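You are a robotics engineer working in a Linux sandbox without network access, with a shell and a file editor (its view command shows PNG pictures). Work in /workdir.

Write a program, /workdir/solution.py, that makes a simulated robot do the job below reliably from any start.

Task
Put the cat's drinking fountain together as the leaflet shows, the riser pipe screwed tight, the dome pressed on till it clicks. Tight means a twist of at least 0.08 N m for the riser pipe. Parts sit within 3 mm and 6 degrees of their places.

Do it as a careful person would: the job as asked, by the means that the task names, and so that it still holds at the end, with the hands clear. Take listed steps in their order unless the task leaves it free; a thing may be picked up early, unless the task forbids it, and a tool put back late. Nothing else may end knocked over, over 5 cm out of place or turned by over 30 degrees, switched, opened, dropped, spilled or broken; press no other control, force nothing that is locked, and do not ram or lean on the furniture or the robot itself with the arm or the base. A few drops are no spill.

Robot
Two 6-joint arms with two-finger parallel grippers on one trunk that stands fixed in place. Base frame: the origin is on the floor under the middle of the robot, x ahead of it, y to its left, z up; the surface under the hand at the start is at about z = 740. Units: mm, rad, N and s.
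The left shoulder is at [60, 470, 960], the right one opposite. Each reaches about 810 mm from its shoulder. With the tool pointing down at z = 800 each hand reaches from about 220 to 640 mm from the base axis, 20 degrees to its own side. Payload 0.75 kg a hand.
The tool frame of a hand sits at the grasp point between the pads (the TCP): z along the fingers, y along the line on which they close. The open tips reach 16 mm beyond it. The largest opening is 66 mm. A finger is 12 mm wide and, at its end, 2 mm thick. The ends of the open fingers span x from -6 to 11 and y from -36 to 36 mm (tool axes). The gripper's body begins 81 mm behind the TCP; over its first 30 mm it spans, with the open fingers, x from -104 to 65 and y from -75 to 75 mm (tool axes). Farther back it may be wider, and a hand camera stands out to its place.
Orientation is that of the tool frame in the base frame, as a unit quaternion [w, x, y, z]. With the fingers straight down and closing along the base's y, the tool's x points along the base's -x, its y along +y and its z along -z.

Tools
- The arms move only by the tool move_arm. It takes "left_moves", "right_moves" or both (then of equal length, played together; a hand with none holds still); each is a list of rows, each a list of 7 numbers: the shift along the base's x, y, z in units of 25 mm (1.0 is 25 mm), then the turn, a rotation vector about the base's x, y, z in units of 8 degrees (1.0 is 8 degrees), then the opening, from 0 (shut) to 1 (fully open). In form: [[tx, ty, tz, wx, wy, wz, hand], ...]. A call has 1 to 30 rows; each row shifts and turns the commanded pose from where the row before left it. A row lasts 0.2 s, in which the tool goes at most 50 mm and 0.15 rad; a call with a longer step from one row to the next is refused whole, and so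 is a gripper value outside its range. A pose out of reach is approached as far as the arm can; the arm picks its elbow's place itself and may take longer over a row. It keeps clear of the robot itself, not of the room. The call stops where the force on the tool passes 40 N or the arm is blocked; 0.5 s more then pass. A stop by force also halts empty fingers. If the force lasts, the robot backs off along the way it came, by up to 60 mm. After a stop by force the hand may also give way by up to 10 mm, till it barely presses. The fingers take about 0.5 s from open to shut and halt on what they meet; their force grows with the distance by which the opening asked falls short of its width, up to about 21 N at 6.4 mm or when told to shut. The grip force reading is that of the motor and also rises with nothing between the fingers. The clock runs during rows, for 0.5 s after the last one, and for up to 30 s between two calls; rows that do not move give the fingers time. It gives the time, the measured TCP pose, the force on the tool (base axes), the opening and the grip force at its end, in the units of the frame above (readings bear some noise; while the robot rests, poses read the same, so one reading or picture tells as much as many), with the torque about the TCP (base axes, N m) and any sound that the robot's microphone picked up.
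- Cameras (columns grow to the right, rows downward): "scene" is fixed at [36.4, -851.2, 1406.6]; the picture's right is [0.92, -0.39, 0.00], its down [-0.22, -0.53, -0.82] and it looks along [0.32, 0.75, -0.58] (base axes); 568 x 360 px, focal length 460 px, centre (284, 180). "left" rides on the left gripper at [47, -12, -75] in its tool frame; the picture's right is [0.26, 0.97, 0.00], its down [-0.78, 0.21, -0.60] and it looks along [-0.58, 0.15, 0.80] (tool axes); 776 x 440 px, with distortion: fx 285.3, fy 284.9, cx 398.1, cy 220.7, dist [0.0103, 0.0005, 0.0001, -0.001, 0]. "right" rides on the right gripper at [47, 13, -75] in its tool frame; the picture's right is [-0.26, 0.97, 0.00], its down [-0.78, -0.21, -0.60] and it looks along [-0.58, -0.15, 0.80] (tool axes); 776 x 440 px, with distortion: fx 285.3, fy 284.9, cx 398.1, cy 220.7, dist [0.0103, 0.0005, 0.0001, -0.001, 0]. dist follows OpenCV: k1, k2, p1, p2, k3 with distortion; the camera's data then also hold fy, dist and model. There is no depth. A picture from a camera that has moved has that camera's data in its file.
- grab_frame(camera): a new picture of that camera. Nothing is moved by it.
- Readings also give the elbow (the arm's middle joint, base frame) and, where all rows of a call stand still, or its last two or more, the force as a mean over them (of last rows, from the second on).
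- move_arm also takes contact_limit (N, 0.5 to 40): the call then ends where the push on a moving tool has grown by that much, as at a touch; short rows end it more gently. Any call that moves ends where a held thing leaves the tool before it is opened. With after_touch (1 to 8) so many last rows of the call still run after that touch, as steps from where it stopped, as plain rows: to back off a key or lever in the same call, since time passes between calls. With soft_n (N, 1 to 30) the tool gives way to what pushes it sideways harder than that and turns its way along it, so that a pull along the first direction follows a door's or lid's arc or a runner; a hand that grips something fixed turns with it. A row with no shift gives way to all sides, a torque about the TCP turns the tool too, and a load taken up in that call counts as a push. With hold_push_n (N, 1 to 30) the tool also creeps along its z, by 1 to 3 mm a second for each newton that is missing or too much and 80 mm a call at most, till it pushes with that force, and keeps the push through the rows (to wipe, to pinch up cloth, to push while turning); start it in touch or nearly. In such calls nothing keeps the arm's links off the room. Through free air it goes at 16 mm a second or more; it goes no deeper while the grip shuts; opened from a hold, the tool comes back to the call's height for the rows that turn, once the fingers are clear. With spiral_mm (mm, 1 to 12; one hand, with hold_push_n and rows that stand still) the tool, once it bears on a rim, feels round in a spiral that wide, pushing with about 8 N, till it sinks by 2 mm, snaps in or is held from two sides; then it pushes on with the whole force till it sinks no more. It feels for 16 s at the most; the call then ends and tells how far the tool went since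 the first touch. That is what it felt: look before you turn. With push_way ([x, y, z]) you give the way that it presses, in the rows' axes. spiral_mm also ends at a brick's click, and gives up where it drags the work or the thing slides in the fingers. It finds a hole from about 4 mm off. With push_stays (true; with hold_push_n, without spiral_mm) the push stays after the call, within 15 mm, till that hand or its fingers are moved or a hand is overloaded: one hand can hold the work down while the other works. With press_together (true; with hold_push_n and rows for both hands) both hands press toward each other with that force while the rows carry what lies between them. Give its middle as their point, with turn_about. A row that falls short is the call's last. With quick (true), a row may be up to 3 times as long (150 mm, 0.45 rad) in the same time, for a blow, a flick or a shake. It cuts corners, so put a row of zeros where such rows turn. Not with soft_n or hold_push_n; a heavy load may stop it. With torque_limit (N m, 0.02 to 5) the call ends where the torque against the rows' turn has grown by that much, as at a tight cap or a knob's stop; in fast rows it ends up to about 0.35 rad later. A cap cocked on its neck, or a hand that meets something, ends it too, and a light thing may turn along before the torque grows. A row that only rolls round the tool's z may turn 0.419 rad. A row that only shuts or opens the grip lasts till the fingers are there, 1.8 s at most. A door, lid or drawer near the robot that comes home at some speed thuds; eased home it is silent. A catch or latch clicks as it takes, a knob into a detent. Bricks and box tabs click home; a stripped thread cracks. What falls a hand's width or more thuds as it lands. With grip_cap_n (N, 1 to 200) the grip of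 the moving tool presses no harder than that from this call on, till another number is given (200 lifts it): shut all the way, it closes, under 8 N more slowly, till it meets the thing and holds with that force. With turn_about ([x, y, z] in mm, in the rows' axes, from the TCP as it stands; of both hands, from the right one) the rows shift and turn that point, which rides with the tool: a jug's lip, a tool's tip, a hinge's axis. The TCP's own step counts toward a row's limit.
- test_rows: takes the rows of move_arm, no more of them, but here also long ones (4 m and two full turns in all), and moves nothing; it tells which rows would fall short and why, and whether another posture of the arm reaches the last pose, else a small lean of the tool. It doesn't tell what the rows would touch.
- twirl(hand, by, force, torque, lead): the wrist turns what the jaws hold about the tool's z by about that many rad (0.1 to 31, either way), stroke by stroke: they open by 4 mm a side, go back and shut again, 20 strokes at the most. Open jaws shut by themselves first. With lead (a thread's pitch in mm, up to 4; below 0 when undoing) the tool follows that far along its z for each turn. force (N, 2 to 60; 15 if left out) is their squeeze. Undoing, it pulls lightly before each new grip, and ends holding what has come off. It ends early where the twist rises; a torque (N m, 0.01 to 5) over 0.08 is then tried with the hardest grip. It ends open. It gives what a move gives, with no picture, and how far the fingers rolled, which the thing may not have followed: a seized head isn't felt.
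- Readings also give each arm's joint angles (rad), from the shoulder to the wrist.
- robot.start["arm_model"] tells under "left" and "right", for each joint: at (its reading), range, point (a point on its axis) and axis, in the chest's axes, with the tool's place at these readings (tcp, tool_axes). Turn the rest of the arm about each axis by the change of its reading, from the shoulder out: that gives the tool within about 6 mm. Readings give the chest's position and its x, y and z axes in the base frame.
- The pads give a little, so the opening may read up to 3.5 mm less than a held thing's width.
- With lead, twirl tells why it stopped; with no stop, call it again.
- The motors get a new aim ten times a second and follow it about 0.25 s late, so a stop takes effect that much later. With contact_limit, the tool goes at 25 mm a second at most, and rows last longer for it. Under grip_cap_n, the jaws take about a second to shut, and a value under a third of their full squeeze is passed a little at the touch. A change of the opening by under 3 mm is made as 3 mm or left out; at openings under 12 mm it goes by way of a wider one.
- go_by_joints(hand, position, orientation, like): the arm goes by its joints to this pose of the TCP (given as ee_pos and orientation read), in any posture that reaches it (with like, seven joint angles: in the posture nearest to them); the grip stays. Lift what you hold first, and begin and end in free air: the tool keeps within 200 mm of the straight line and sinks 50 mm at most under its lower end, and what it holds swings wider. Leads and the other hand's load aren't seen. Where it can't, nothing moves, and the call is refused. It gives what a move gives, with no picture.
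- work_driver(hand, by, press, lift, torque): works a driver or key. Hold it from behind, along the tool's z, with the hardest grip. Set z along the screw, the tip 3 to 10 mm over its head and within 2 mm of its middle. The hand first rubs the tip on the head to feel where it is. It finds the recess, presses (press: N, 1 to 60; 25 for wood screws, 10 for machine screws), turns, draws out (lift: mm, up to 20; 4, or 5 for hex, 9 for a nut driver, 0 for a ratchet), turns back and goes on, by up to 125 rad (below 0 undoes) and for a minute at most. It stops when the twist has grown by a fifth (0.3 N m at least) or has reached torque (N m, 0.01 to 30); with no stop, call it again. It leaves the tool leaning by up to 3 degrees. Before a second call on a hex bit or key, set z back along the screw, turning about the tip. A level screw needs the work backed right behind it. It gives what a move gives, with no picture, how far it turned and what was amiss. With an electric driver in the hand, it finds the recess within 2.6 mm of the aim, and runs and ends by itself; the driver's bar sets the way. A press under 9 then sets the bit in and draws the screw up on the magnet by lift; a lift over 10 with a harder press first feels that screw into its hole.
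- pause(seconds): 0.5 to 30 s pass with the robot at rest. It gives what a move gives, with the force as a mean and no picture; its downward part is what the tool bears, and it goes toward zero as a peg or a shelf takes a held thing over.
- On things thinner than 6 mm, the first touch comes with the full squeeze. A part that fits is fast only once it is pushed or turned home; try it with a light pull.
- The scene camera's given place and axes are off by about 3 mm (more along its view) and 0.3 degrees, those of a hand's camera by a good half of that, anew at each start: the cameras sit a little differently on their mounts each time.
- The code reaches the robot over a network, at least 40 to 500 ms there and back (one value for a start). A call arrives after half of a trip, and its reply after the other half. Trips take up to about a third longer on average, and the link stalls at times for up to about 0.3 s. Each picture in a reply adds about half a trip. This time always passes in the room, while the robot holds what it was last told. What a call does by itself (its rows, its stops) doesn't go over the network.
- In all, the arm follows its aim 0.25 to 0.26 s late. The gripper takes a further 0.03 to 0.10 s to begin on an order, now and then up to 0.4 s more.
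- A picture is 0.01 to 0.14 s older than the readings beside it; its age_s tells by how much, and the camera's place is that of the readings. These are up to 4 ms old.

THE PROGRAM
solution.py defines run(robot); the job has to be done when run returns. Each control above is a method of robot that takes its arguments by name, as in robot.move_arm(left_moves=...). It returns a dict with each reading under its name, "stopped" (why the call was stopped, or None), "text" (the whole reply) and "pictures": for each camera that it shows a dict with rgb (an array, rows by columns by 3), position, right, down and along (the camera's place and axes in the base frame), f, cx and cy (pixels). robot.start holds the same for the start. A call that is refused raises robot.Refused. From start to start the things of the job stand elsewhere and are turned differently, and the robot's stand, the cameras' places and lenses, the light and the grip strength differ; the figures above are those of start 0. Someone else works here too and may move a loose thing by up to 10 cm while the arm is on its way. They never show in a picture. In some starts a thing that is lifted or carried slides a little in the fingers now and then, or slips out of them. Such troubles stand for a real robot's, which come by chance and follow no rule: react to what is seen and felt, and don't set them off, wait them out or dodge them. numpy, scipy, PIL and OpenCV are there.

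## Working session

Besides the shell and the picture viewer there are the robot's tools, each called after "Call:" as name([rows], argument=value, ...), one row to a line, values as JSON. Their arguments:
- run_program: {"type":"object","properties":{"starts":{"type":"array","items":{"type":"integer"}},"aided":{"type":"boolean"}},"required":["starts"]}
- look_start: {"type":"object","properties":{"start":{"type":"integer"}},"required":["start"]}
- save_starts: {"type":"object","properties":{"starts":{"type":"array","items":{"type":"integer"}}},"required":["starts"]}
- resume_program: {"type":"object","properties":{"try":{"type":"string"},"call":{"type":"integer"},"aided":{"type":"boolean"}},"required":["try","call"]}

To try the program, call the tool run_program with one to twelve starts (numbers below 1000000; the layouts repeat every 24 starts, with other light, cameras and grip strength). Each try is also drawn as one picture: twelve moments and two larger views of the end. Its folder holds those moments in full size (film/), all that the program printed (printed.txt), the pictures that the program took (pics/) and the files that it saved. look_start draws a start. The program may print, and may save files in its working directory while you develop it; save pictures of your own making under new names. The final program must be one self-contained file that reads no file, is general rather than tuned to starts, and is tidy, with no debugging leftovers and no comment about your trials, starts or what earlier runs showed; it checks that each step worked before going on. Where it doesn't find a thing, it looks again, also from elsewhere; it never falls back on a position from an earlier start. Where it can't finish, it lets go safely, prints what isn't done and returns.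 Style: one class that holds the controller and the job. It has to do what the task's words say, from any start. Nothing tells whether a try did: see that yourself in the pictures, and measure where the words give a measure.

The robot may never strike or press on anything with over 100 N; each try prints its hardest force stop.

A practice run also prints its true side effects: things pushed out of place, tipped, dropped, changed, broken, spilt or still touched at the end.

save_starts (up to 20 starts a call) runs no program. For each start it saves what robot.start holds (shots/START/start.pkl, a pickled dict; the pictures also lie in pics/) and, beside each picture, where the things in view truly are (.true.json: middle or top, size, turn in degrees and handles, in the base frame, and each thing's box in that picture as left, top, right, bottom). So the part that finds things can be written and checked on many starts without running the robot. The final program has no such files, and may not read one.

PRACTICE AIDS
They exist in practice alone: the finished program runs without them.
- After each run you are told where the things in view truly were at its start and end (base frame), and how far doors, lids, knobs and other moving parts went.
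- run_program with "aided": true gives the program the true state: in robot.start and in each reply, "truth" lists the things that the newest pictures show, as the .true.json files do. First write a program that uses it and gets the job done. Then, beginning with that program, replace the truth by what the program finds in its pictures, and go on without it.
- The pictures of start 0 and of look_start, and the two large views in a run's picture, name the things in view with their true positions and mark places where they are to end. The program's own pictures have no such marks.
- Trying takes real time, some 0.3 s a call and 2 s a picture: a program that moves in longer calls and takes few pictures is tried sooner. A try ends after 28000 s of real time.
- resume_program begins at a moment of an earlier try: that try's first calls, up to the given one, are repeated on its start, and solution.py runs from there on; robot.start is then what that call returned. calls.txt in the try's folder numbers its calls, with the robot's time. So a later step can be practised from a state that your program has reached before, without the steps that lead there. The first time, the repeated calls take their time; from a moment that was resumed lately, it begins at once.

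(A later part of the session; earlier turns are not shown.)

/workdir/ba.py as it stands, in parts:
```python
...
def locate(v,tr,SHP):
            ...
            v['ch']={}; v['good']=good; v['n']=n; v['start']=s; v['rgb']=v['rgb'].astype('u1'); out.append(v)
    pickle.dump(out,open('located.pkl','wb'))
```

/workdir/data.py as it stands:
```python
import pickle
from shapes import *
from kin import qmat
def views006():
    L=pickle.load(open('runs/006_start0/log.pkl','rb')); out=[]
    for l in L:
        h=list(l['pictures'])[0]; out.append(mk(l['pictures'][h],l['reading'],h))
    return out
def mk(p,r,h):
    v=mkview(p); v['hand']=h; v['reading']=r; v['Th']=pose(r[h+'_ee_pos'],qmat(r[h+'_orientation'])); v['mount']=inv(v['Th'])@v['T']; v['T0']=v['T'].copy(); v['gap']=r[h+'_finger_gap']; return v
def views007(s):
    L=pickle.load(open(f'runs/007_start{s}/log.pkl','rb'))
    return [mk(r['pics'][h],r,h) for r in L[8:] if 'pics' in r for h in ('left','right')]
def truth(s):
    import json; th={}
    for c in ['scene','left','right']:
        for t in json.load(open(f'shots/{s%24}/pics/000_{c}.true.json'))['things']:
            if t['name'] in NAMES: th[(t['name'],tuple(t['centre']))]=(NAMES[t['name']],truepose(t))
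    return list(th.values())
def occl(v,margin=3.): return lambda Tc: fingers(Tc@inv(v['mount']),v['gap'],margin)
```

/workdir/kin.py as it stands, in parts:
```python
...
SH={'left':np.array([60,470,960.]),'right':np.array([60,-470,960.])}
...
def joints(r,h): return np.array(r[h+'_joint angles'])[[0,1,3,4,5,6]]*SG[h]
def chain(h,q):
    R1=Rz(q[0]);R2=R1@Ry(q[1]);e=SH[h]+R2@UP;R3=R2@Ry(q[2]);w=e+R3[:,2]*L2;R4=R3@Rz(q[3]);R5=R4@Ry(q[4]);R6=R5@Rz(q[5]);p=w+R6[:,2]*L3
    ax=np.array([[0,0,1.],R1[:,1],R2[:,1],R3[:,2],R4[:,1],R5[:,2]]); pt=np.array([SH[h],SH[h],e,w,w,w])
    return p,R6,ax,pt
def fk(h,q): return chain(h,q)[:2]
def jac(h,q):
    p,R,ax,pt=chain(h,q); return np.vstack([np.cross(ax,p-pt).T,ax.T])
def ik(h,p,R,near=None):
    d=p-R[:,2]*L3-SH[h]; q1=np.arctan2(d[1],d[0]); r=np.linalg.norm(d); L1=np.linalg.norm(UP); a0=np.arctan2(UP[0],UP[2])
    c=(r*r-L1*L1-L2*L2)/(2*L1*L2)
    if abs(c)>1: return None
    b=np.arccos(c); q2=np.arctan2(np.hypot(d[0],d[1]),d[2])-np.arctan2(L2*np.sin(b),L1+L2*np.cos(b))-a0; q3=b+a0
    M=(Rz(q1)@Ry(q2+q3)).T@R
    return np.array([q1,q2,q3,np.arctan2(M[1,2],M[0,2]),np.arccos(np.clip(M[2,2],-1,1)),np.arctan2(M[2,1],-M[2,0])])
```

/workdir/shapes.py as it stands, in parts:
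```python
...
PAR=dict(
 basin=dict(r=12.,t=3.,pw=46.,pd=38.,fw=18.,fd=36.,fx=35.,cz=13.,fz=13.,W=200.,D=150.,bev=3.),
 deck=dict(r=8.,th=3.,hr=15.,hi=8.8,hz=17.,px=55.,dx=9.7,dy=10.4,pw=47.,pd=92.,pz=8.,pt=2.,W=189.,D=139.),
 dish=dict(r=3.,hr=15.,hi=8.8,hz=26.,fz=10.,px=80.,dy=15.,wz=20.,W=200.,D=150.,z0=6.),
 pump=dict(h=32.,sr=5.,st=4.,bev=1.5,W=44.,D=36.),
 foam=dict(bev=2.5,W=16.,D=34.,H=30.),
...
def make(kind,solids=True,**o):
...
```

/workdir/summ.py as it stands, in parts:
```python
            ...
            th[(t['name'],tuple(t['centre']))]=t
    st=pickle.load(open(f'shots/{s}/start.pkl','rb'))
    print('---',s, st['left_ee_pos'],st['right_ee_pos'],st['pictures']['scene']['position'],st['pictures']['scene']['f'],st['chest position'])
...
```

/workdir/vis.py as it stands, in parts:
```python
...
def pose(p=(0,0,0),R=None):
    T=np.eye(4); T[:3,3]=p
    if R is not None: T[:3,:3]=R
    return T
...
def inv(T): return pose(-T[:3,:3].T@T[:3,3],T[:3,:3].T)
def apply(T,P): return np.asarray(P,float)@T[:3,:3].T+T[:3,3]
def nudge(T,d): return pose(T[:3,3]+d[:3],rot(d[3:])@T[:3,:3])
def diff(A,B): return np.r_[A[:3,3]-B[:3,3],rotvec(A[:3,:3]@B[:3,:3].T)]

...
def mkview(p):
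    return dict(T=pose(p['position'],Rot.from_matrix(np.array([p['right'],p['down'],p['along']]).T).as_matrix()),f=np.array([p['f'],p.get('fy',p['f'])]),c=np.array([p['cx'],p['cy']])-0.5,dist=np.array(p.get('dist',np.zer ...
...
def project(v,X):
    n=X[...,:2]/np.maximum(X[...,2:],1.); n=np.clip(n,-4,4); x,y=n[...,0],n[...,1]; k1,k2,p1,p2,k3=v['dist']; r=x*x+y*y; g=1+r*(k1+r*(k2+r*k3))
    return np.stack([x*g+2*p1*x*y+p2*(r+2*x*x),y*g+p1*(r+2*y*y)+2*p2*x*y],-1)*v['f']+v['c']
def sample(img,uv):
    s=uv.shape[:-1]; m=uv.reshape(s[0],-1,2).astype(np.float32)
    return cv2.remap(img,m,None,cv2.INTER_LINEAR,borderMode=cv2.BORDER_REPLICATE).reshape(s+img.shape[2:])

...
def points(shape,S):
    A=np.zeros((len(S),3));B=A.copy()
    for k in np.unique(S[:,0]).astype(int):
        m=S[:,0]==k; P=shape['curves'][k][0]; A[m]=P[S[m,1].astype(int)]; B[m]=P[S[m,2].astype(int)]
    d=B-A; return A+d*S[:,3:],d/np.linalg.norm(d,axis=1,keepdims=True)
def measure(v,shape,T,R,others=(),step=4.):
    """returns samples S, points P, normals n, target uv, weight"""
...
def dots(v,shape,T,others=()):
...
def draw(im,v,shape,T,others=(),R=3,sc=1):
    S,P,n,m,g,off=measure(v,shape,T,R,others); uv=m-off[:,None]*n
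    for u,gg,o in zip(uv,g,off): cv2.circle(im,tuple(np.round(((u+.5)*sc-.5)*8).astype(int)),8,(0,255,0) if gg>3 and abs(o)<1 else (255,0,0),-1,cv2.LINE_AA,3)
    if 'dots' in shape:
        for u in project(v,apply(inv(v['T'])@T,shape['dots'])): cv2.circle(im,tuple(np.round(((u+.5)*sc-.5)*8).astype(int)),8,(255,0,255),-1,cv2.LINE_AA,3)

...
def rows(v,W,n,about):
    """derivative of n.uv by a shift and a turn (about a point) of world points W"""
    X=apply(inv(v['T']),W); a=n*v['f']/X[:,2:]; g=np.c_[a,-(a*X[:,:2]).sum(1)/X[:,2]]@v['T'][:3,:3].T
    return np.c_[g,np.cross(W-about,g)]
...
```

```bash
cd /workdir; cat > ba2.py <<'E'
from data import *
import shapes,json,os,sys
from ba import locate
np.set_printoptions(precision=2,suppress=True,linewidth=200)
V=pickle.load(open('located.pkl','rb'))
if os.path.exists('par.json'):
    for k,d in json.load(open('par.json')).items(): PAR[k].update({a:b for a,b in d.items() if a in PAR[k]})
FIX={'basin':'W D','deck':'W D hz','dish':'hz','pump':'W D','foam':'W D H','filter':'W D H','spacer':'H','saucer':'H','pipe':'H','dome':'H'}
names=[(k,a) for k in PAR for a in PAR[k] if a not in FIX[k].split()]
TR={s:[(k,T) for k,T in truth(s) if not (k in('foam','filter') and T[2,3]<742)] for s in (0,6)}
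TR0={s:[T.copy() for k,T in TR[s]] for s in TR}
oi={(s,i):len(names)+3*n for n,(s,i) in enumerate((s,i) for s in TR for i in range(len(TR[s])))}
N=len(names)+3*len(oi)
for v in V: v['rgb']=v['rgb'].astype('f4')
for it in range(int(sys.argv[1])):
    R=(4,4,3,3,2,2,2,2)[it]
    SHP={k:make(k) for k in PAR}; DS={(k,a):make(k,False,**{a:PAR[k][a]+.01}) for k,a in names}
    H=np.zeros((N,N));b=np.zeros(N); keep=[]; st={k:[0,0] for k in PAR}
    for v in V:
        if v['good']<.6 and it<2: continue
        if it==2 and v['good']<.6:
            v['T']=v['T0'].copy(); Ts,q,C=locate(v,TR[v['start']],SHP); v['good']=sum(a*b for a,b in q)/max(1,sum(a for a,b in q))
        if v['good']<.6: continue
        tr=TR[v['start']]; o=occl(v)(v['T']); Hv=np.zeros((N+6,N+6)); bv=np.zeros(N+6)
        for i,(k,T) in enumerate(tr):
            dist=np.linalg.norm(T[:3,3]-v['T'][:3,3])
            if dist>420: continue
            sh=SHP[k]; others=o+[(SHP[kk]['solids'],TT,1.) for j,(kk,TT) in enumerate(tr) if j!=i]
            S,P,n,m,g,off=measure(v,sh,T,R,others,3.); w=np.clip((g-1.5)/6,0,1)
            di,md,c=dots(v,sh,T,others)
            if not len(P): continue
            def pts(sh):
                Q=points(sh,S)[0]
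                return np.vstack([Q,sh['dots'][di],sh['dots'][di]]) if len(di) else Q
            P=pts(sh)
            if len(di): n=np.vstack([n,np.tile([1,0],(len(di),1)),np.tile([0,1],(len(di),1))]); m=np.vstack([m,md,md]); wd=3*np.clip((c-10)/25,0,1); w=np.r_[w,wd,wd]
            W=apply(T,P); r=((m-project(v,apply(inv(v['T']),W)))*n).sum(1); ww=w*np.maximum(1-(r/R)**2,0)**2*min(1,(200/dist)**2)
            st[k][0]+=len(r); st[k][1]+=((np.abs(r)<1)&(w>.2)).sum()
            J=np.zeros((len(P),N+6)); J[:,N:]=-rows(v,W,n,v['T'][:3,3]); G=rows(v,W,n,T[:3,3]); j=oi[v['start'],i]; J[:,j:j+3]=G[:,[0,1,5]]
            for a,(kk,nm) in enumerate(names):
                if kk==k: J[:,a]=(G[:,:3]*((pts(DS[kk,nm])-P)@T[:3,:3].T)).sum(1)/.01
            Hv+=J.T@(J*ww[:,None]); bv+=J.T@(ww*r)
        Hc=np.linalg.inv(Hv[N:,N:]+np.diag([.05,.05,.05,1000,1000,1000])); H+=Hv[:N,:N]-Hv[:N,N:]@Hc@Hv[N:,:N]; b+=bv[:N]-Hv[:N,N:]@Hc@bv[N:]; keep.append((v,Hc,Hv[N:,:N],bv[N:]))
    pr=np.r_[np.full(len(names),.3),np.tile([100,100,4e5],len(oi))]
    for (s,i),j in oi.items(): b[j:j+3]-=pr[j:j+3]*diff(TR[s][i][1],TR0[s][i])[[0,1,5]]
    C=np.linalg.inv(H+np.diag(pr)); d=C@b
    for a,(k,nm) in enumerate(names): PAR[k][nm]=float(PAR[k][nm]+np.clip(d[a],-2,2))
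    for (s,i),j in oi.items(): TR[s][i]=(TR[s][i][0],nudge(TR[s][i][1],np.array([d[j],d[j+1],0,0,0,d[j+2]])))
    for v,Hc,B,bc in keep: v['T']=nudge(v['T'],Hc@(bc-B@d))
    print(it,len(keep),{k:round(b/max(a,1),2) for k,(a,b) in st.items()})
for k in PAR: print(k,' '.join(f"{a}={PAR[k][a]:.2f}"+(f"({np.sqrt(C[names.index((k,a))][names.index((k,a))]):.2f})" if (k,a) in names else '') for a in PAR[k]))
json.dump(PAR,open('par.json','w'))
for v in V: v['ch']={}; v['rgb']=v['rgb'].astype('u1')
pickle.dump(V,open('located.pkl','wb')); pickle.dump(TR,open('tr.pkl','wb'))
E
export OMP_NUM_THREADS=1; time python3 ba2.py 7
```

```text
0 123 {'basin': np.float64(0.66), 'deck': np.float64(0.84), 'dish': np.float64(0.62), 'pump': np.float64(0.64), 'foam': np.float64(0.88), 'filter': np.float64(0.66), 'spacer': np.float64(0.71), 'saucer': np.float64(0.63), 'pipe': np.float64(0.58), 'dome': np.float64(0.7)}
1 123 {'basin': np.float64(0.77), 'deck': np.float64(0.93), 'dish': np.float64(0.82), 'pump': np.float64(0.75), 'foam': np.float64(0.92), 'filter': np.float64(0.97), 'spacer': np.float64(0.91), 'saucer': np.float64(0.85), 'pipe': np.float64(0.78), 'dome': np.float64(0.91)}
2 129 {'basin': np.float64(0.87), 'deck': np.float64(0.94), 'dish': np.float64(0.83), 'pump': np.float64(0.76), 'foam': np.float64(0.92), 'filter': np.float64(0.97), 'spacer': np.float64(0.98), 'saucer': np.float64(0.97), 'pipe': np.float64(0.79), 'dome': np.float64(0.91)}
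3 129 {'basin': np.float64(0.88), 'deck': np.float64(0.94), 'dish': np.float64(0.83), 'pump': np.float64(0.76), 'foam': np.float64(0.92), 'filter': np.float64(0.97), 'spacer': np.float64(0.97), 'saucer': np.float64(0.98), 'pipe': np.float64(0.79), 'dome': np.float64(0.92)}
4 129 {'basin': np.float64(0.88), 'deck': np.float64(0.94), 'dish': np.float64(0.84), 'pump': np.float64(0.76), 'foam': np.float64(0.92), 'filter': np.float64(0.97), 'spacer': np.float64(0.97), 'saucer': np.float64(0.98), 'pipe': np.float64(0.79), 'dome': np.float64(0.91)}
5 129 {'basin': np.float64(0.87), 'deck': np.float64(0.94), 'dish': np.float64(0.84), 'pump': np.float64(0.76), 'foam': np.float64(0.92), 'filter': np.float64(0.97), 'spacer': np.float64(0.97), 'saucer': np.float64(0.98), 'pipe': np.float64(0.79), 'dome': np.float64(0.92)}
6 129 {'basin': np.float64(0.87), 'deck': np.float64(0.94), 'dish': np.float64(0.84), 'pump': np.float64(0.75), 'foam': np.float64(0.92), 'filter': np.float64(0.97), 'spacer': np.float64(0.97), 'saucer': np.float64(0.98), 'pipe': np.float64(0.79), 'dome': np.float64(0.91)}
basin r=12.56(0.24) t=3.39(0.02) pw=45.12(0.06) pd=37.05(0.06) fw=17.07(0.05) fd=35.11(0.06) fx=34.55(0.02) cz=16.13(0.06) fz=15.78(0.06) W=200.00 D=150.00 bev=6.11(0.10)
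deck r=8.12(0.18) th=4.58(0.04) hr=14.90(0.03) hi=8.47(0.04) hz=17.00 px=54.95(0.01) dx=9.68(0.01) dy=10.34(0.01) pw=46.36(0.03) pd=91.19(0.05) pz=8.76(0.05) pt=3.03(0.02) W=189.00 D=139.00
dish r=2.26(0.33) hr=14.67(0.04) hi=8.35(0.04) hz=26.00 fz=9.21(0.08) px=78.05(0.05) dy=15.01(0.02) wz=17.44(0.06) W=198.58(0.09) D=149.08(0.09) z0=6.00(1.83)
pump h=32.38(0.12) sr=4.80(0.04) st=4.27(0.14) bev=2.66(0.09) W=44.00 D=36.00
foam bev=2.22(0.05) W=16.00 D=34.00 H=30.00
filter bev=2.18(0.05) ww=34.38(0.03) wd=37.06(0.03) wy=21.20(0.02) W=45.00 D=90.00 H=15.00
spacer r=13.46(0.05) ri=8.43(0.06) H=22.00
saucer r=41.81(0.03) z0=7.88(0.10) z1=9.02(0.07) hr=13.39(0.02) hi=8.36(0.03) H=18.00
pipe r=7.99(0.01) r2=5.72(0.03) z1=83.83(0.13) ri=2.69(0.04) H=95.00
dome r=19.75(0.04) z1=12.38(0.22) ri=2.07(0.06) rt=0.33(0.99) H=22.00
real	0m26.171s
user	0m24.600s
sys	0m1.532s
```

```bash
cd /workdir; cat >> shapes.py <<'E'
import os,json
if os.path.exists('par.json'):
    for k,d in json.load(open('par.json')).items(): PAR[k].update({a:b for a,b in d.items() if a in PAR[k]})
E
cat > t3.py <<'E'
from data import *
from PIL import Image
V=pickle.load(open('located.pkl','rb')); TR=pickle.load(open('tr.pkl','rb'))[0]; SHP={k:make(k) for k in PAR}
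ims=[]
for k,box in ((1,(140,0,620,270)),(2,(180,0,660,270+60)),(5,(120,0,600,290)),(13,(60,20,540,290)),(8,(300,0,776,270)),(16,(300,0,776,270))):
    v=V[k]; v['rgb']=v['rgb'].astype('f4'); sc=1.65
    im=cv2.resize(v['rgb'].astype('u1'),None,fx=sc,fy=sc,interpolation=cv2.INTER_CUBIC)
    for kd,T in TR: draw(im,v,SHP[kd],T,occl(v)(v['T']),sc=sc)
    x0,y0=int(box[0]*sc),int(box[1]*sc); ims.append(im[y0:y0+480,x0:x0+780])
Image.fromarray(np.vstack([np.hstack(ims[i:i+2]) for i in (0,2,4)])).save('pics/m.png')
E
python3 t3.py
```

```text
(no output)
```

View /workdir/pics/m.png

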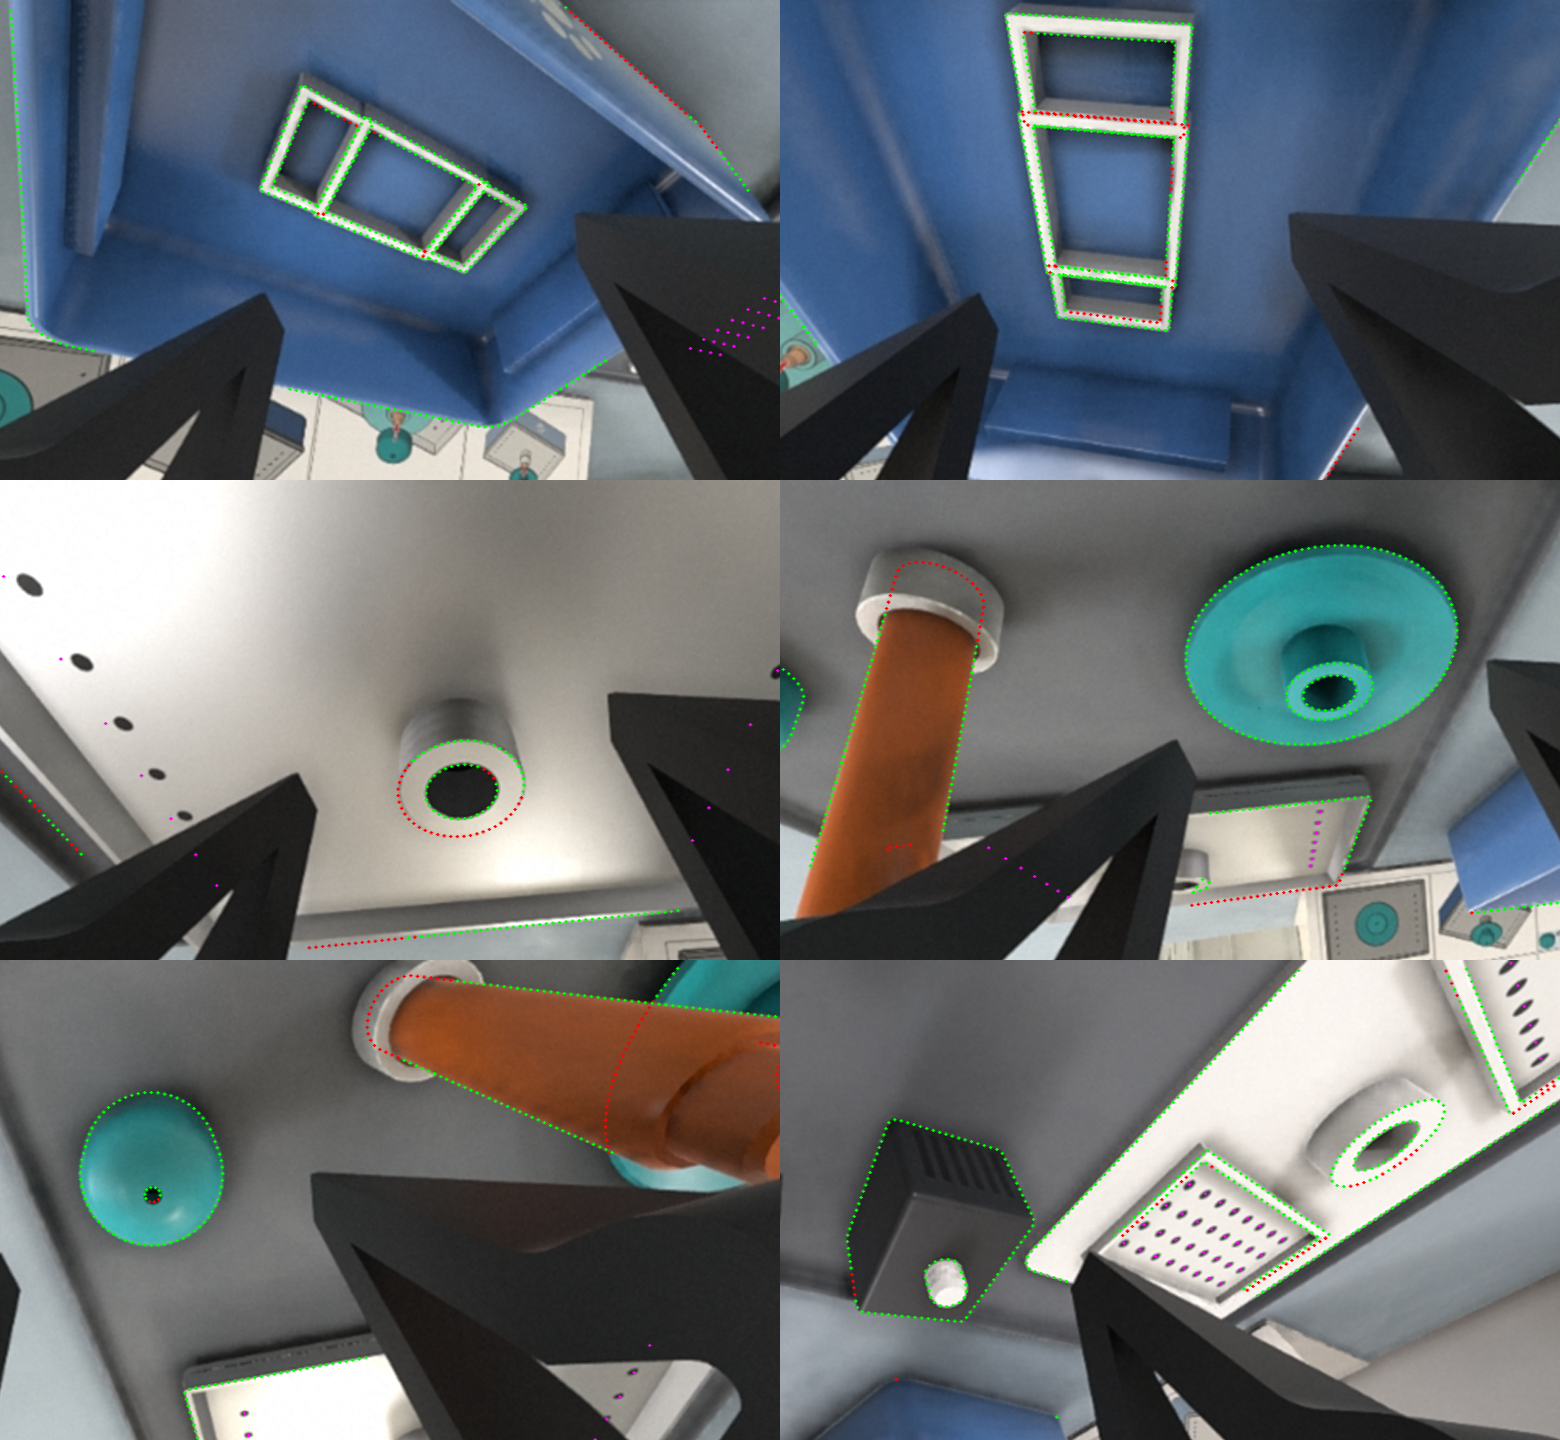

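```bash
cd /workdir
cat > t4.py <<'E'
from data import *
from kin import *
from scipy.optimize import least_squares
np.set_printoptions(precision=1,suppress=True,linewidth=200)
V=pickle.load(open('located.pkl','rb'))
def grav(h,q):
    p,R,ax,pt=chain(h,q); e,w=pt[2],pt[3]
    ms=[(0.8,.3*SH[h]+.7*e,2),(0.85,.45*e+.55*w,4),(0.9,w+R[:,2]*85-R[:,0]*10,6)]
    return np.array([sum(np.cross(c-pt[i],[0,0,-9.8*m])@ax[i] for m,c,n in ms if i<n+(1 if n==2 and 0 else 0)) for i in range(6)])/1000
for s in (0,6):
  for h in ('left','right'):
    vs=[v for v in V[22:] if v['hand']==h and v['start']==s and v['good']>.6]
    Q=[ik(h,v['Th'][:3,3],v['Th'][:3,:3]) for v in vs]; Q=[joints(v['reading'],h) for v in vs]; G=[grav(h,q) for q in Q]
    mount=np.mean([inv(pose(*fk(h,q)))@v['T0'] for q,v in zip(Q,vs)],0); mount[:3,:3]=Rot.from_matrix(mount[:3,:3]).as_matrix()
    def res(x,mode,raw=False):
        out=[]
        for v,q,g in zip(vs,Q,G):
            dq=x[:6]/1000
            if mode>0: dq=dq+x[12:18]/1000*g
            if mode>1: dq=dq+x[18:24]/1000*np.tanh(g/.03)
            Tt=pose(*fk(h,q+dq))@nudge(mount,x[6:12]*[1,1,1,.001,.001,.001])
            T=Tt@inv(pose(*fk(h,q))@mount)@v['T0']
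            P=pose(R=None,p=(0,0,250)); out.append(np.r_[diff(v['T'],T)[:3],diff(v['T'],T)[3:]*1000,diff(v['T']@P,T@P)[:3]])
        out=np.array(out)
        if raw: return out
        return np.r_[(out*[.5,.5,.7,.15,.15,.15,1,1,1]).ravel(),x[:6]/40,x[6:9]/1.5,x[9:12]/3,x[12:]/20]
    for mode in (0,1,2):
        r=least_squares(res,np.zeros(24),args=(mode,),loss='soft_l1'); E=res(r.x,mode,True)
        print(s,h,len(vs),mode,'off',r.x[:6],'mount',r.x[6:12],'flex',r.x[12:18],'play',r.x[18:],'\n      rms',np.sqrt((E**2).mean(0)),'med',np.median(np.abs(E),0))
print(np.array(G)[:6])
E
python3 t4.py
```

```text
0 left 27 0 off [ 23.2  -1.    3.5 -62.1  -8.1 -22.7] mount [ 0.5  3.3 -2.3  4.6 -0.5 -0.4] flex [0. 0. 0. 0. 0. 0.] play [0. 0. 0. 0. 0. 0.] 
      rms [0.4 0.5 0.6 2.  1.6 0.9 0.4 0.2 0.6] med [0.2 0.3 0.4 1.4 0.9 0.7 0.3 0.1 0.4]
0 left 27 1 off [ 23.5 -10.2   0.6 -62.   -8.2 -22.5] mount [ 0.1  3.  -1.2  3.8  0.6 -0.4] flex [-0.   0.7  1.4  4.6  1.7  0.1] play [0. 0. 0. 0. 0. 0.] 
      rms [0.4 0.5 0.5 2.1 1.4 0.8 0.4 0.2 0.5] med [0.3 0.3 0.4 1.3 1.2 0.6 0.3 0.1 0.2]
0 left 27 2 off [ 23.4  -8.3   0.6 -61.9  -8.  -22.5] mount [ 0.   3.  -1.2  3.9  0.4 -0.4] flex [-0.   0.7  1.4  2.   2.3  0.1] play [ 0.  -2.   0.1  0.6 -0.1  1.7] 
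      rms [0.4 0.5 0.5 2.1 1.4 0.8 0.4 0.2 0.5] med [0.3 0.3 0.4 1.5 1.3 0.6 0.3 0.1 0.2]
0 right 27 0 off [ -3.  -11.3  14.5  18.4 -36.3 -47.4] mount [ 2.3 -0.4  0.4 -1.8 -6.1 -0. ] flex [0. 0. 0. 0. 0. 0.] play [0. 0. 0. 0. 0. 0.] 
      rms [1.2 1.9 0.9 5.5 3.4 1.8 0.6 1.1 0.8] med [0.5 1.1 0.6 1.8 2.  0.4 0.4 0.9 0.6]
0 right 27 1 off [ -3.4 -26.6   8.2  18.3 -38.2 -47.7] mount [ 1.4  0.1  1.7 -0.7 -3.3 -0.1] flex [ 0.   1.1  3.3  4.5 -6.5 -0. ] play [0. 0. 0. 0. 0. 0.] 
      rms [1.2 1.8 0.8 5.2 3.8 1.8 0.5 1.  0.6] med [0.7 1.  0.3 1.4 2.4 0.4 0.3 0.7 0.4]
0 right 27 2 off [ -3.4 -21.9   6.8  18.2 -37.8 -47.8] mount [ 1.3  0.1  1.7 -0.7 -3.7 -0.1] flex [-0.   1.1  3.2  1.9 -4.9  0. ] play [ 0.  -4.9  1.7  0.8 -0.3  0.1] 
      rms [1.2 1.8 0.8 5.3 3.9 1.8 0.5 1.  0.7] med [0.7 1.  0.3 1.5 2.1 0.4 0.3 0.7 0.4]
6 left 27 0 off [-24.3   4.9  -8.   68.4   1.2 -21.4] mount [ 1.1 -2.6 -2.1  1.7  1.3  0.1] flex [0. 0. 0. 0. 0. 0.] play [0. 0. 0. 0. 0. 0.] 
      rms [0.5 0.4 0.3 1.6 1.9 1.1 0.5 0.4 0.3] med [0.4 0.3 0.3 1.  1.1 0.6 0.2 0.2 0.2]
6 left 27 1 off [-24.4   3.8  -8.2  68.7   2.1 -21.4] mount [ 1.  -2.6 -1.7  1.8  1.1  0.1] flex [ 0.   0.1 -0.   6.4  2.8  0. ] play [0. 0. 0. 0. 0. 0.] 
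      rms [0.5 0.4 0.3 1.6 1.9 1.2 0.5 0.4 0.3] med [0.4 0.3 0.2 1.  1.2 0.8 0.2 0.2 0.2]
6 left 27 2 off [-24.5   2.8  -6.6  68.7   2.5 -21.4] mount [ 1.  -2.6 -1.6  2.   0.8  0.1] flex [ 0.   0.1 -0.   3.6  2.4  0. ] play [-0.   0.7 -1.6  0.6  0.2  0.5] 
      rms [0.5 0.4 0.3 1.6 1.9 1.2 0.5 0.4 0.3] med [0.4 0.3 0.2 0.8 1.  1.  0.2 0.3 0.2]
6 right 26 0 off [  9.1  -8.5  11.2 -16.7 -25.4 -14.8] mount [ 1.1 -0.9  1.2 -0.6 -1.5  0.1] flex [0. 0. 0. 0. 0. 0.] play [0. 0. 0. 0. 0. 0.] 
      rms [ 7.6  2.2  3.3  9.4 23.1  2.3  4.1  0.8  2.4] med [0.3 1.  0.5 1.8 1.2 0.6 0.2 0.5 0.5]
6 right 26 1 off [  8.5 -12.2   1.  -16.3 -27.2 -15.4] mount [ 0.9 -0.6  1.3 -0.1 -0.8  0.1] flex [-0.   0.2  3.5  1.3 -6.5 -0. ] play [0. 0. 0. 0. 0. 0.] 
      rms [ 7.5  2.2  3.4  9.4 23.   2.2  4.1  0.8  2.5] med [0.3 0.9 0.5 2.  1.6 0.7 0.2 0.5 0.2]
6 right 26 2 off [  8.5 -10.    1.3 -16.3 -27.  -15.4] mount [ 0.8 -0.5  1.3 -0.1 -0.9  0.1] flex [ 0.   0.2  3.4 -1.1 -4.8 -0. ] play [ 0.  -2.4  0.3  0.4 -0.4 -0.4] 
      rms [ 7.5  2.2  3.4  9.5 22.9  2.2  4.1  0.8  2.4] med [0.3 0.9 0.5 1.9 1.6 0.6 0.2 0.5 0.2]
[[ 0.   6.9  3.7 -0.   0.1  0. ]
 [ 0.   6.6  3.7  0.   0.1  0. ]
 [ 0.   4.7  3.6  0.   0.1  0. ]
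 [ 0.   6.2  3.6  0.1  0.2  0. ]
 [ 0.   6.5  3.8  0.1  0.1 -0. ]
 [ 0.   9.1  4.1 -0.   0.1  0. ]]
```

```bash
cd /workdir
cat > t5.py <<'E'
import pickle
from kin import *
from scipy.optimize import least_squares
np.set_printoptions(precision=1,suppress=True,linewidth=200)
def grav(h,q):
    p,R,ax,pt=chain(h,q); e,w=pt[2],pt[3]
    ms=[(0.8,.3*SH[h]+.7*e,2),(0.85,.45*e+.55*w,4),(0.9,w+R[:,2]*85-R[:,0]*10,6)]
    return np.array([sum(np.cross(c-pt[i],[0,0,-9.8*m])@ax[i] for m,c,n in ms if i<n) for i in range(6)])/1000
for s in (0,6):
  L=[r for r in pickle.load(open(f'runs/007_start{s}/log.pkl','rb'))]
  for h in ('left','right'):
    Q=np.array([joints(r,h) for r in L]); G=np.array([grav(h,q) for q in Q])
    def cs(x):
        return np.array([ik(h,r['cmd'][h][0]+x[:3],r['cmd'][h][1]@Rot.from_rotvec(x[3:6]/1000).as_matrix()) for r in L])
    def res(x):
        C=cs(x)+G*x[12:18]/1000; d=(x[6:12]+np.abs(G)*x[18:24])/1000
        pred=np.clip(Q[:-1],C[1:]-d[1:],C[1:]+d[1:]); return (Q[1:]-pred)*1000
    r=least_squares(lambda x:np.r_[res(x).ravel(),x[12:]*.3],np.r_[np.zeros(6),4,10,8,3,2,4,np.zeros(12)],loss='soft_l1',f_scale=2)
    E=res(r.x); print(s,h,'off',r.x[:6],'band',r.x[6:12],'sag',r.x[12:18],'band/load',r.x[18:],'\n  small',E[10:70].std(0),'big',E[71:].std(0))
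    if s==0 and h=='left' or s==6 and h=='right':
        C=cs(r.x)+G*r.x[12:18]/1000
        for i in range(72,84): print('    ',(C[i]-C[i-1])*1000,(C[i]-Q[i])*1000,G[i])
        A=np.c_[(C-Q)[10:71]*1000,np.ones(61)]; W=np.array([np.r_[x[h+'_contact_force'],x[h+'_wrist_torque']] for x in L[10:71]])
        J=jac(h,Q[40]); Jv=J[:3]/1000
        T=W[:,:3]@Jv[:,:3]; B=np.linalg.lstsq(A,T,rcond=None)[0]; print(np.round(B.T*1000),(T-A@B).std(0)*1000)
E
python3 t5.py
```

```text
0 left off [ -0.8   0.2  10.6  20.6 -12.6  -0. ] band [ 4.2  4.  -3.1  3.1  2.3  5.7] sag [-0.   2.6  1.8 -0.   2.5  0. ] band/load [-0.   1.1  3.6 -0.7  1.9  0.2] 
  small [1.1 0.8 1.5 0.4 1.3 1. ] big [2.5 4.2 7.4 3.3 5.7 3.6]
     [ 299.6 -232.6 -131.3   -6.4  365.5  299.9] [  4.2 -11.8  -0.2  -2.   -4.4   7.4] [ 0.   6.6  3.9 -0.   0.1  0. ]
     [ 332.9   96.1   70.5  -15.1 -150.1  889.2] [  4.   18.2   7.3  -2.1 -11.5   8.6] [ 0.   6.8  3.7  0.   0.1 -0. ]
     [ -82.9  -76.8   34.1    7.8   30.2 -574.5] [ -3.9 -13.5  15.4   2.7  -2.3 -12.9] [ 0.   6.6  3.7 -0.   0.1 -0. ]
     [-155.9 -279.1  314.     9.3  -45.4 -428. ] [ -4.8 -16.6  15.5   3.   -0.8  -5.9] [ 0.   4.7  3.7 -0.   0.1 -0. ]
     [-124.   256.4 -188.5  145.1 -191.7 -112.4] [ -4.8  12.7 -13.    7.1  -1.4  -8.3] [ 0.   6.2  3.6 -0.1  0.2 -0. ]
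     [ -66.4   21.6 -221.1 -138.3  327.3 -141.5] [ -1.2   8.4 -12.2  -7.2   7.8  -4.8] [ 0.   6.6  3.8 -0.1  0.1 -0. ]
     [ 484.6  423.7 -653.3  -16.6  245.8  804.1] [ 0.4 11.  -9.5 -4.8  3.6  3.3] [ 0.   9.2  4.1 -0.   0.1 -0. ]
     [-495.9 -345.5  482.9   10.  -149.9 -526.2] [ -3.5 -12.4  11.4   3.2  -1.3 -11.9] [ 0.   7.3  4.  -0.   0.1 -0. ]
     [371.7  71.2  -8.5 -14.9 -47.8 866.5] [  3.2  16.7 -24.1  -0.7   8.9   9.6] [ 0.   7.5  3.9  0.   0.1 -0. ]
     [ -302.2  -330.6   498.7    27.   -190.3 -1354.9] [ -2.1 -15.8  14.6   1.3  -3.4  -8.2] [ 0.   5.3  3.6 -0.1  0.   0. ]
     [  256.8   711.  -1030.5   -15.8   483.   1207.5] [ 2.8 13.2 -5.9  1.6 -2.4  7.3] [ 0.   9.5  3.9  0.  -0.  -0. ]
     [ -61.9 -352.5  456.7  -97.5 -166.5 -886.5] [ -5.1 -20.3  19.7  -1.9  -4.9 -10.2] [ 0.   7.8  3.9  0.  -0.   0. ]
[[ -20.    7.    6. -103.    0.  -30. -150.]
 [  31.  -48.  -88. -156.    2.  -47.  147.]
 [  51.   58. -184. -614.   29.  -84. -774.]] [195.5 230.8 345.8]
0 right off [  0.3   0.7   7.8  -9.5 -18.5   1.5] band [5.2 6.4 6.2 2.4 2.6 5.7] sag [ 0.   2.5  2.3  1.8 -1.8 -0.2] band/load [-0.   0.7  0.6  8.1 -3.8 -0.1] 
  small [1.1 0.8 1.6 0.1 1.6 0.9] big [3.1 4.6 8.2 2.5 6.2 4.1]
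6 left off [ -0.2  -0.2   8.3  19.1 -15.5   2.8] band [ 6.2 -4.5  1.7  1.6  2.1  6.4] sag [-0.   2.9  2.  23.  -3.5  0.1] band/load [-0.   2.2  2.3  7.9  5.9  0.1] 
  small [0.8 0.8 1.6 0.4 1.4 1.3] big [3.5 3.5 6.3 3.5 5.2 4.5]
6 right off [ -0.5  -0.4   9.9 -19.5 -15.6   1. ] band [ 4.2  5.8 -1.1  2.4  1.6  7.1] sag [-0.   3.2  1.3 11.4 -1.4 -0. ] band/load [ 0.   0.9  2.8 11.6  3.3  0.1] 
  small [0.9 0.9 1.4 0.3 1.4 1. ] big [3.7 3.  5.3 3.  5.4 4.6]
     [-299.7 -234.2 -130.4    7.5  364.5 -301.7] [ -7.9  -9.1 -13.6   3.9   6.6 -10.4] [ 0.   6.6  3.9  0.   0.1 -0. ]
     [-333.9   96.5   70.7   16.8 -151.5 -891.1] [ -2.8   8.4   3.    2.7   3.1 -10.5] [ 0.   6.9  3.7 -0.   0.1  0. ]
     [ 83.7 -76.9  33.9  -9.2  30.8 576.1] [ -1.1 -14.5  10.9   2.5  -2.1   7.6] [0.  6.6 3.7 0.  0.1 0. ]
     [ 156.4 -279.8  313.5  -10.1  -44.4  429.1] [ 10.3 -11.3   4.5  -3.6   1.5  17.7] [0.  4.7 3.6 0.  0.1 0. ]
     [ 123.9  257.6 -188.5 -145.3 -191.8  113.7] [ 8.2 15.3 -9.  -7.9 -6.3 14.4] [0.  6.2 3.6 0.1 0.2 0. ]
     [  66.5   21.3 -221.3  138.7  328.4  139.9] [  5.7  17.6 -16.3   4.7   2.1  11.3] [ 0.   6.5  3.8  0.1  0.1 -0. ]
     [-485.1  423.8 -651.    17.6  242.9 -805.6] [ -0.4  15.4 -10.4   0.4  -3.   -5.4] [ 0.   9.1  4.1 -0.   0.1  0. ]
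     [ 496.3 -345.8  481.5  -10.8 -148.2  527.1] [ -1.2 -10.4  -1.8  -3.4   9.9   6.8] [0.  7.3 3.9 0.  0.1 0. ]
     [-372.6   71.2   -8.    16.4  -49.5 -868. ] [  0.2   9.8 -16.8  -0.1  11.4  -1.3] [ 0.   7.5  3.9 -0.   0.1  0. ]
     [ 303.5 -330.1  496.5  -29.1 -186.8 1357.8] [  1.8 -13.4  14.7  -8.1  -6.4  14.5] [ 0.   5.3  3.6  0.1  0.  -0. ]
     [ -257.9   710.7 -1027.     17.5   479.5 -1210.3] [ -5.1  18.3 -15.3  -0.6   7.1  -6.8] [ 0.   9.5  3.9 -0.  -0.   0. ]
     [  62.7 -351.7  453.5   95.5 -163.4  887.6] [  6.6 -13.4   9.3  -1.2  -1.3  14.8] [ 0.   7.8  3.9 -0.  -0.  -0. ]
[[ -17.   -0.    8.   25.   -9.  -31.  -58.]
 [  23.  -53. -104.  -57.  -46.  -29.  424.]
 [  66.   47. -191. -156.  -46.  -81.  370.]] [215.3 239.1 420.7]
```

```bash
cd /workdir
cat > t6.py <<'E'
from data import *
from PIL import Image
ims=[]
for s in (1,5,6,8,13,15,21,23):
    v=mkview(pickle.load(open(f'shots/{s}/start.pkl','rb'))['pictures']['scene'])
    sc=.5; g=np.stack(np.meshgrid(np.arange(650,-650,-1/sc),np.arange(900,-100,-1/sc),[740.]),-1)[:,:,0]
    im=sample(v['rgb'],project(v,apply(inv(v['T']),g))); im=((im/255)**.7*255).astype('u1').copy()
    for x in range(-100,900,100): cv2.line(im,(0,int((900-x)*sc)),(im.shape[1],int((900-x)*sc)),(255,0,0) if x==200 else (255,200,0),1)
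    cv2.line(im,(325,0),(325,500),(255,200,0),1)
    cv2.putText(im,f"{s} {v['T'][:3,3].round()}",(5,20),0,.5,(255,0,0),1)
    ims.append(cv2.resize(im,None,fx=.6,fy=.6,interpolation=cv2.INTER_AREA))
Image.fromarray(np.vstack([np.hstack(ims[i:i+4]) for i in (0,4)])).save('pics/m.png')
E
python3 t6.py
```

```text
(no output)
```

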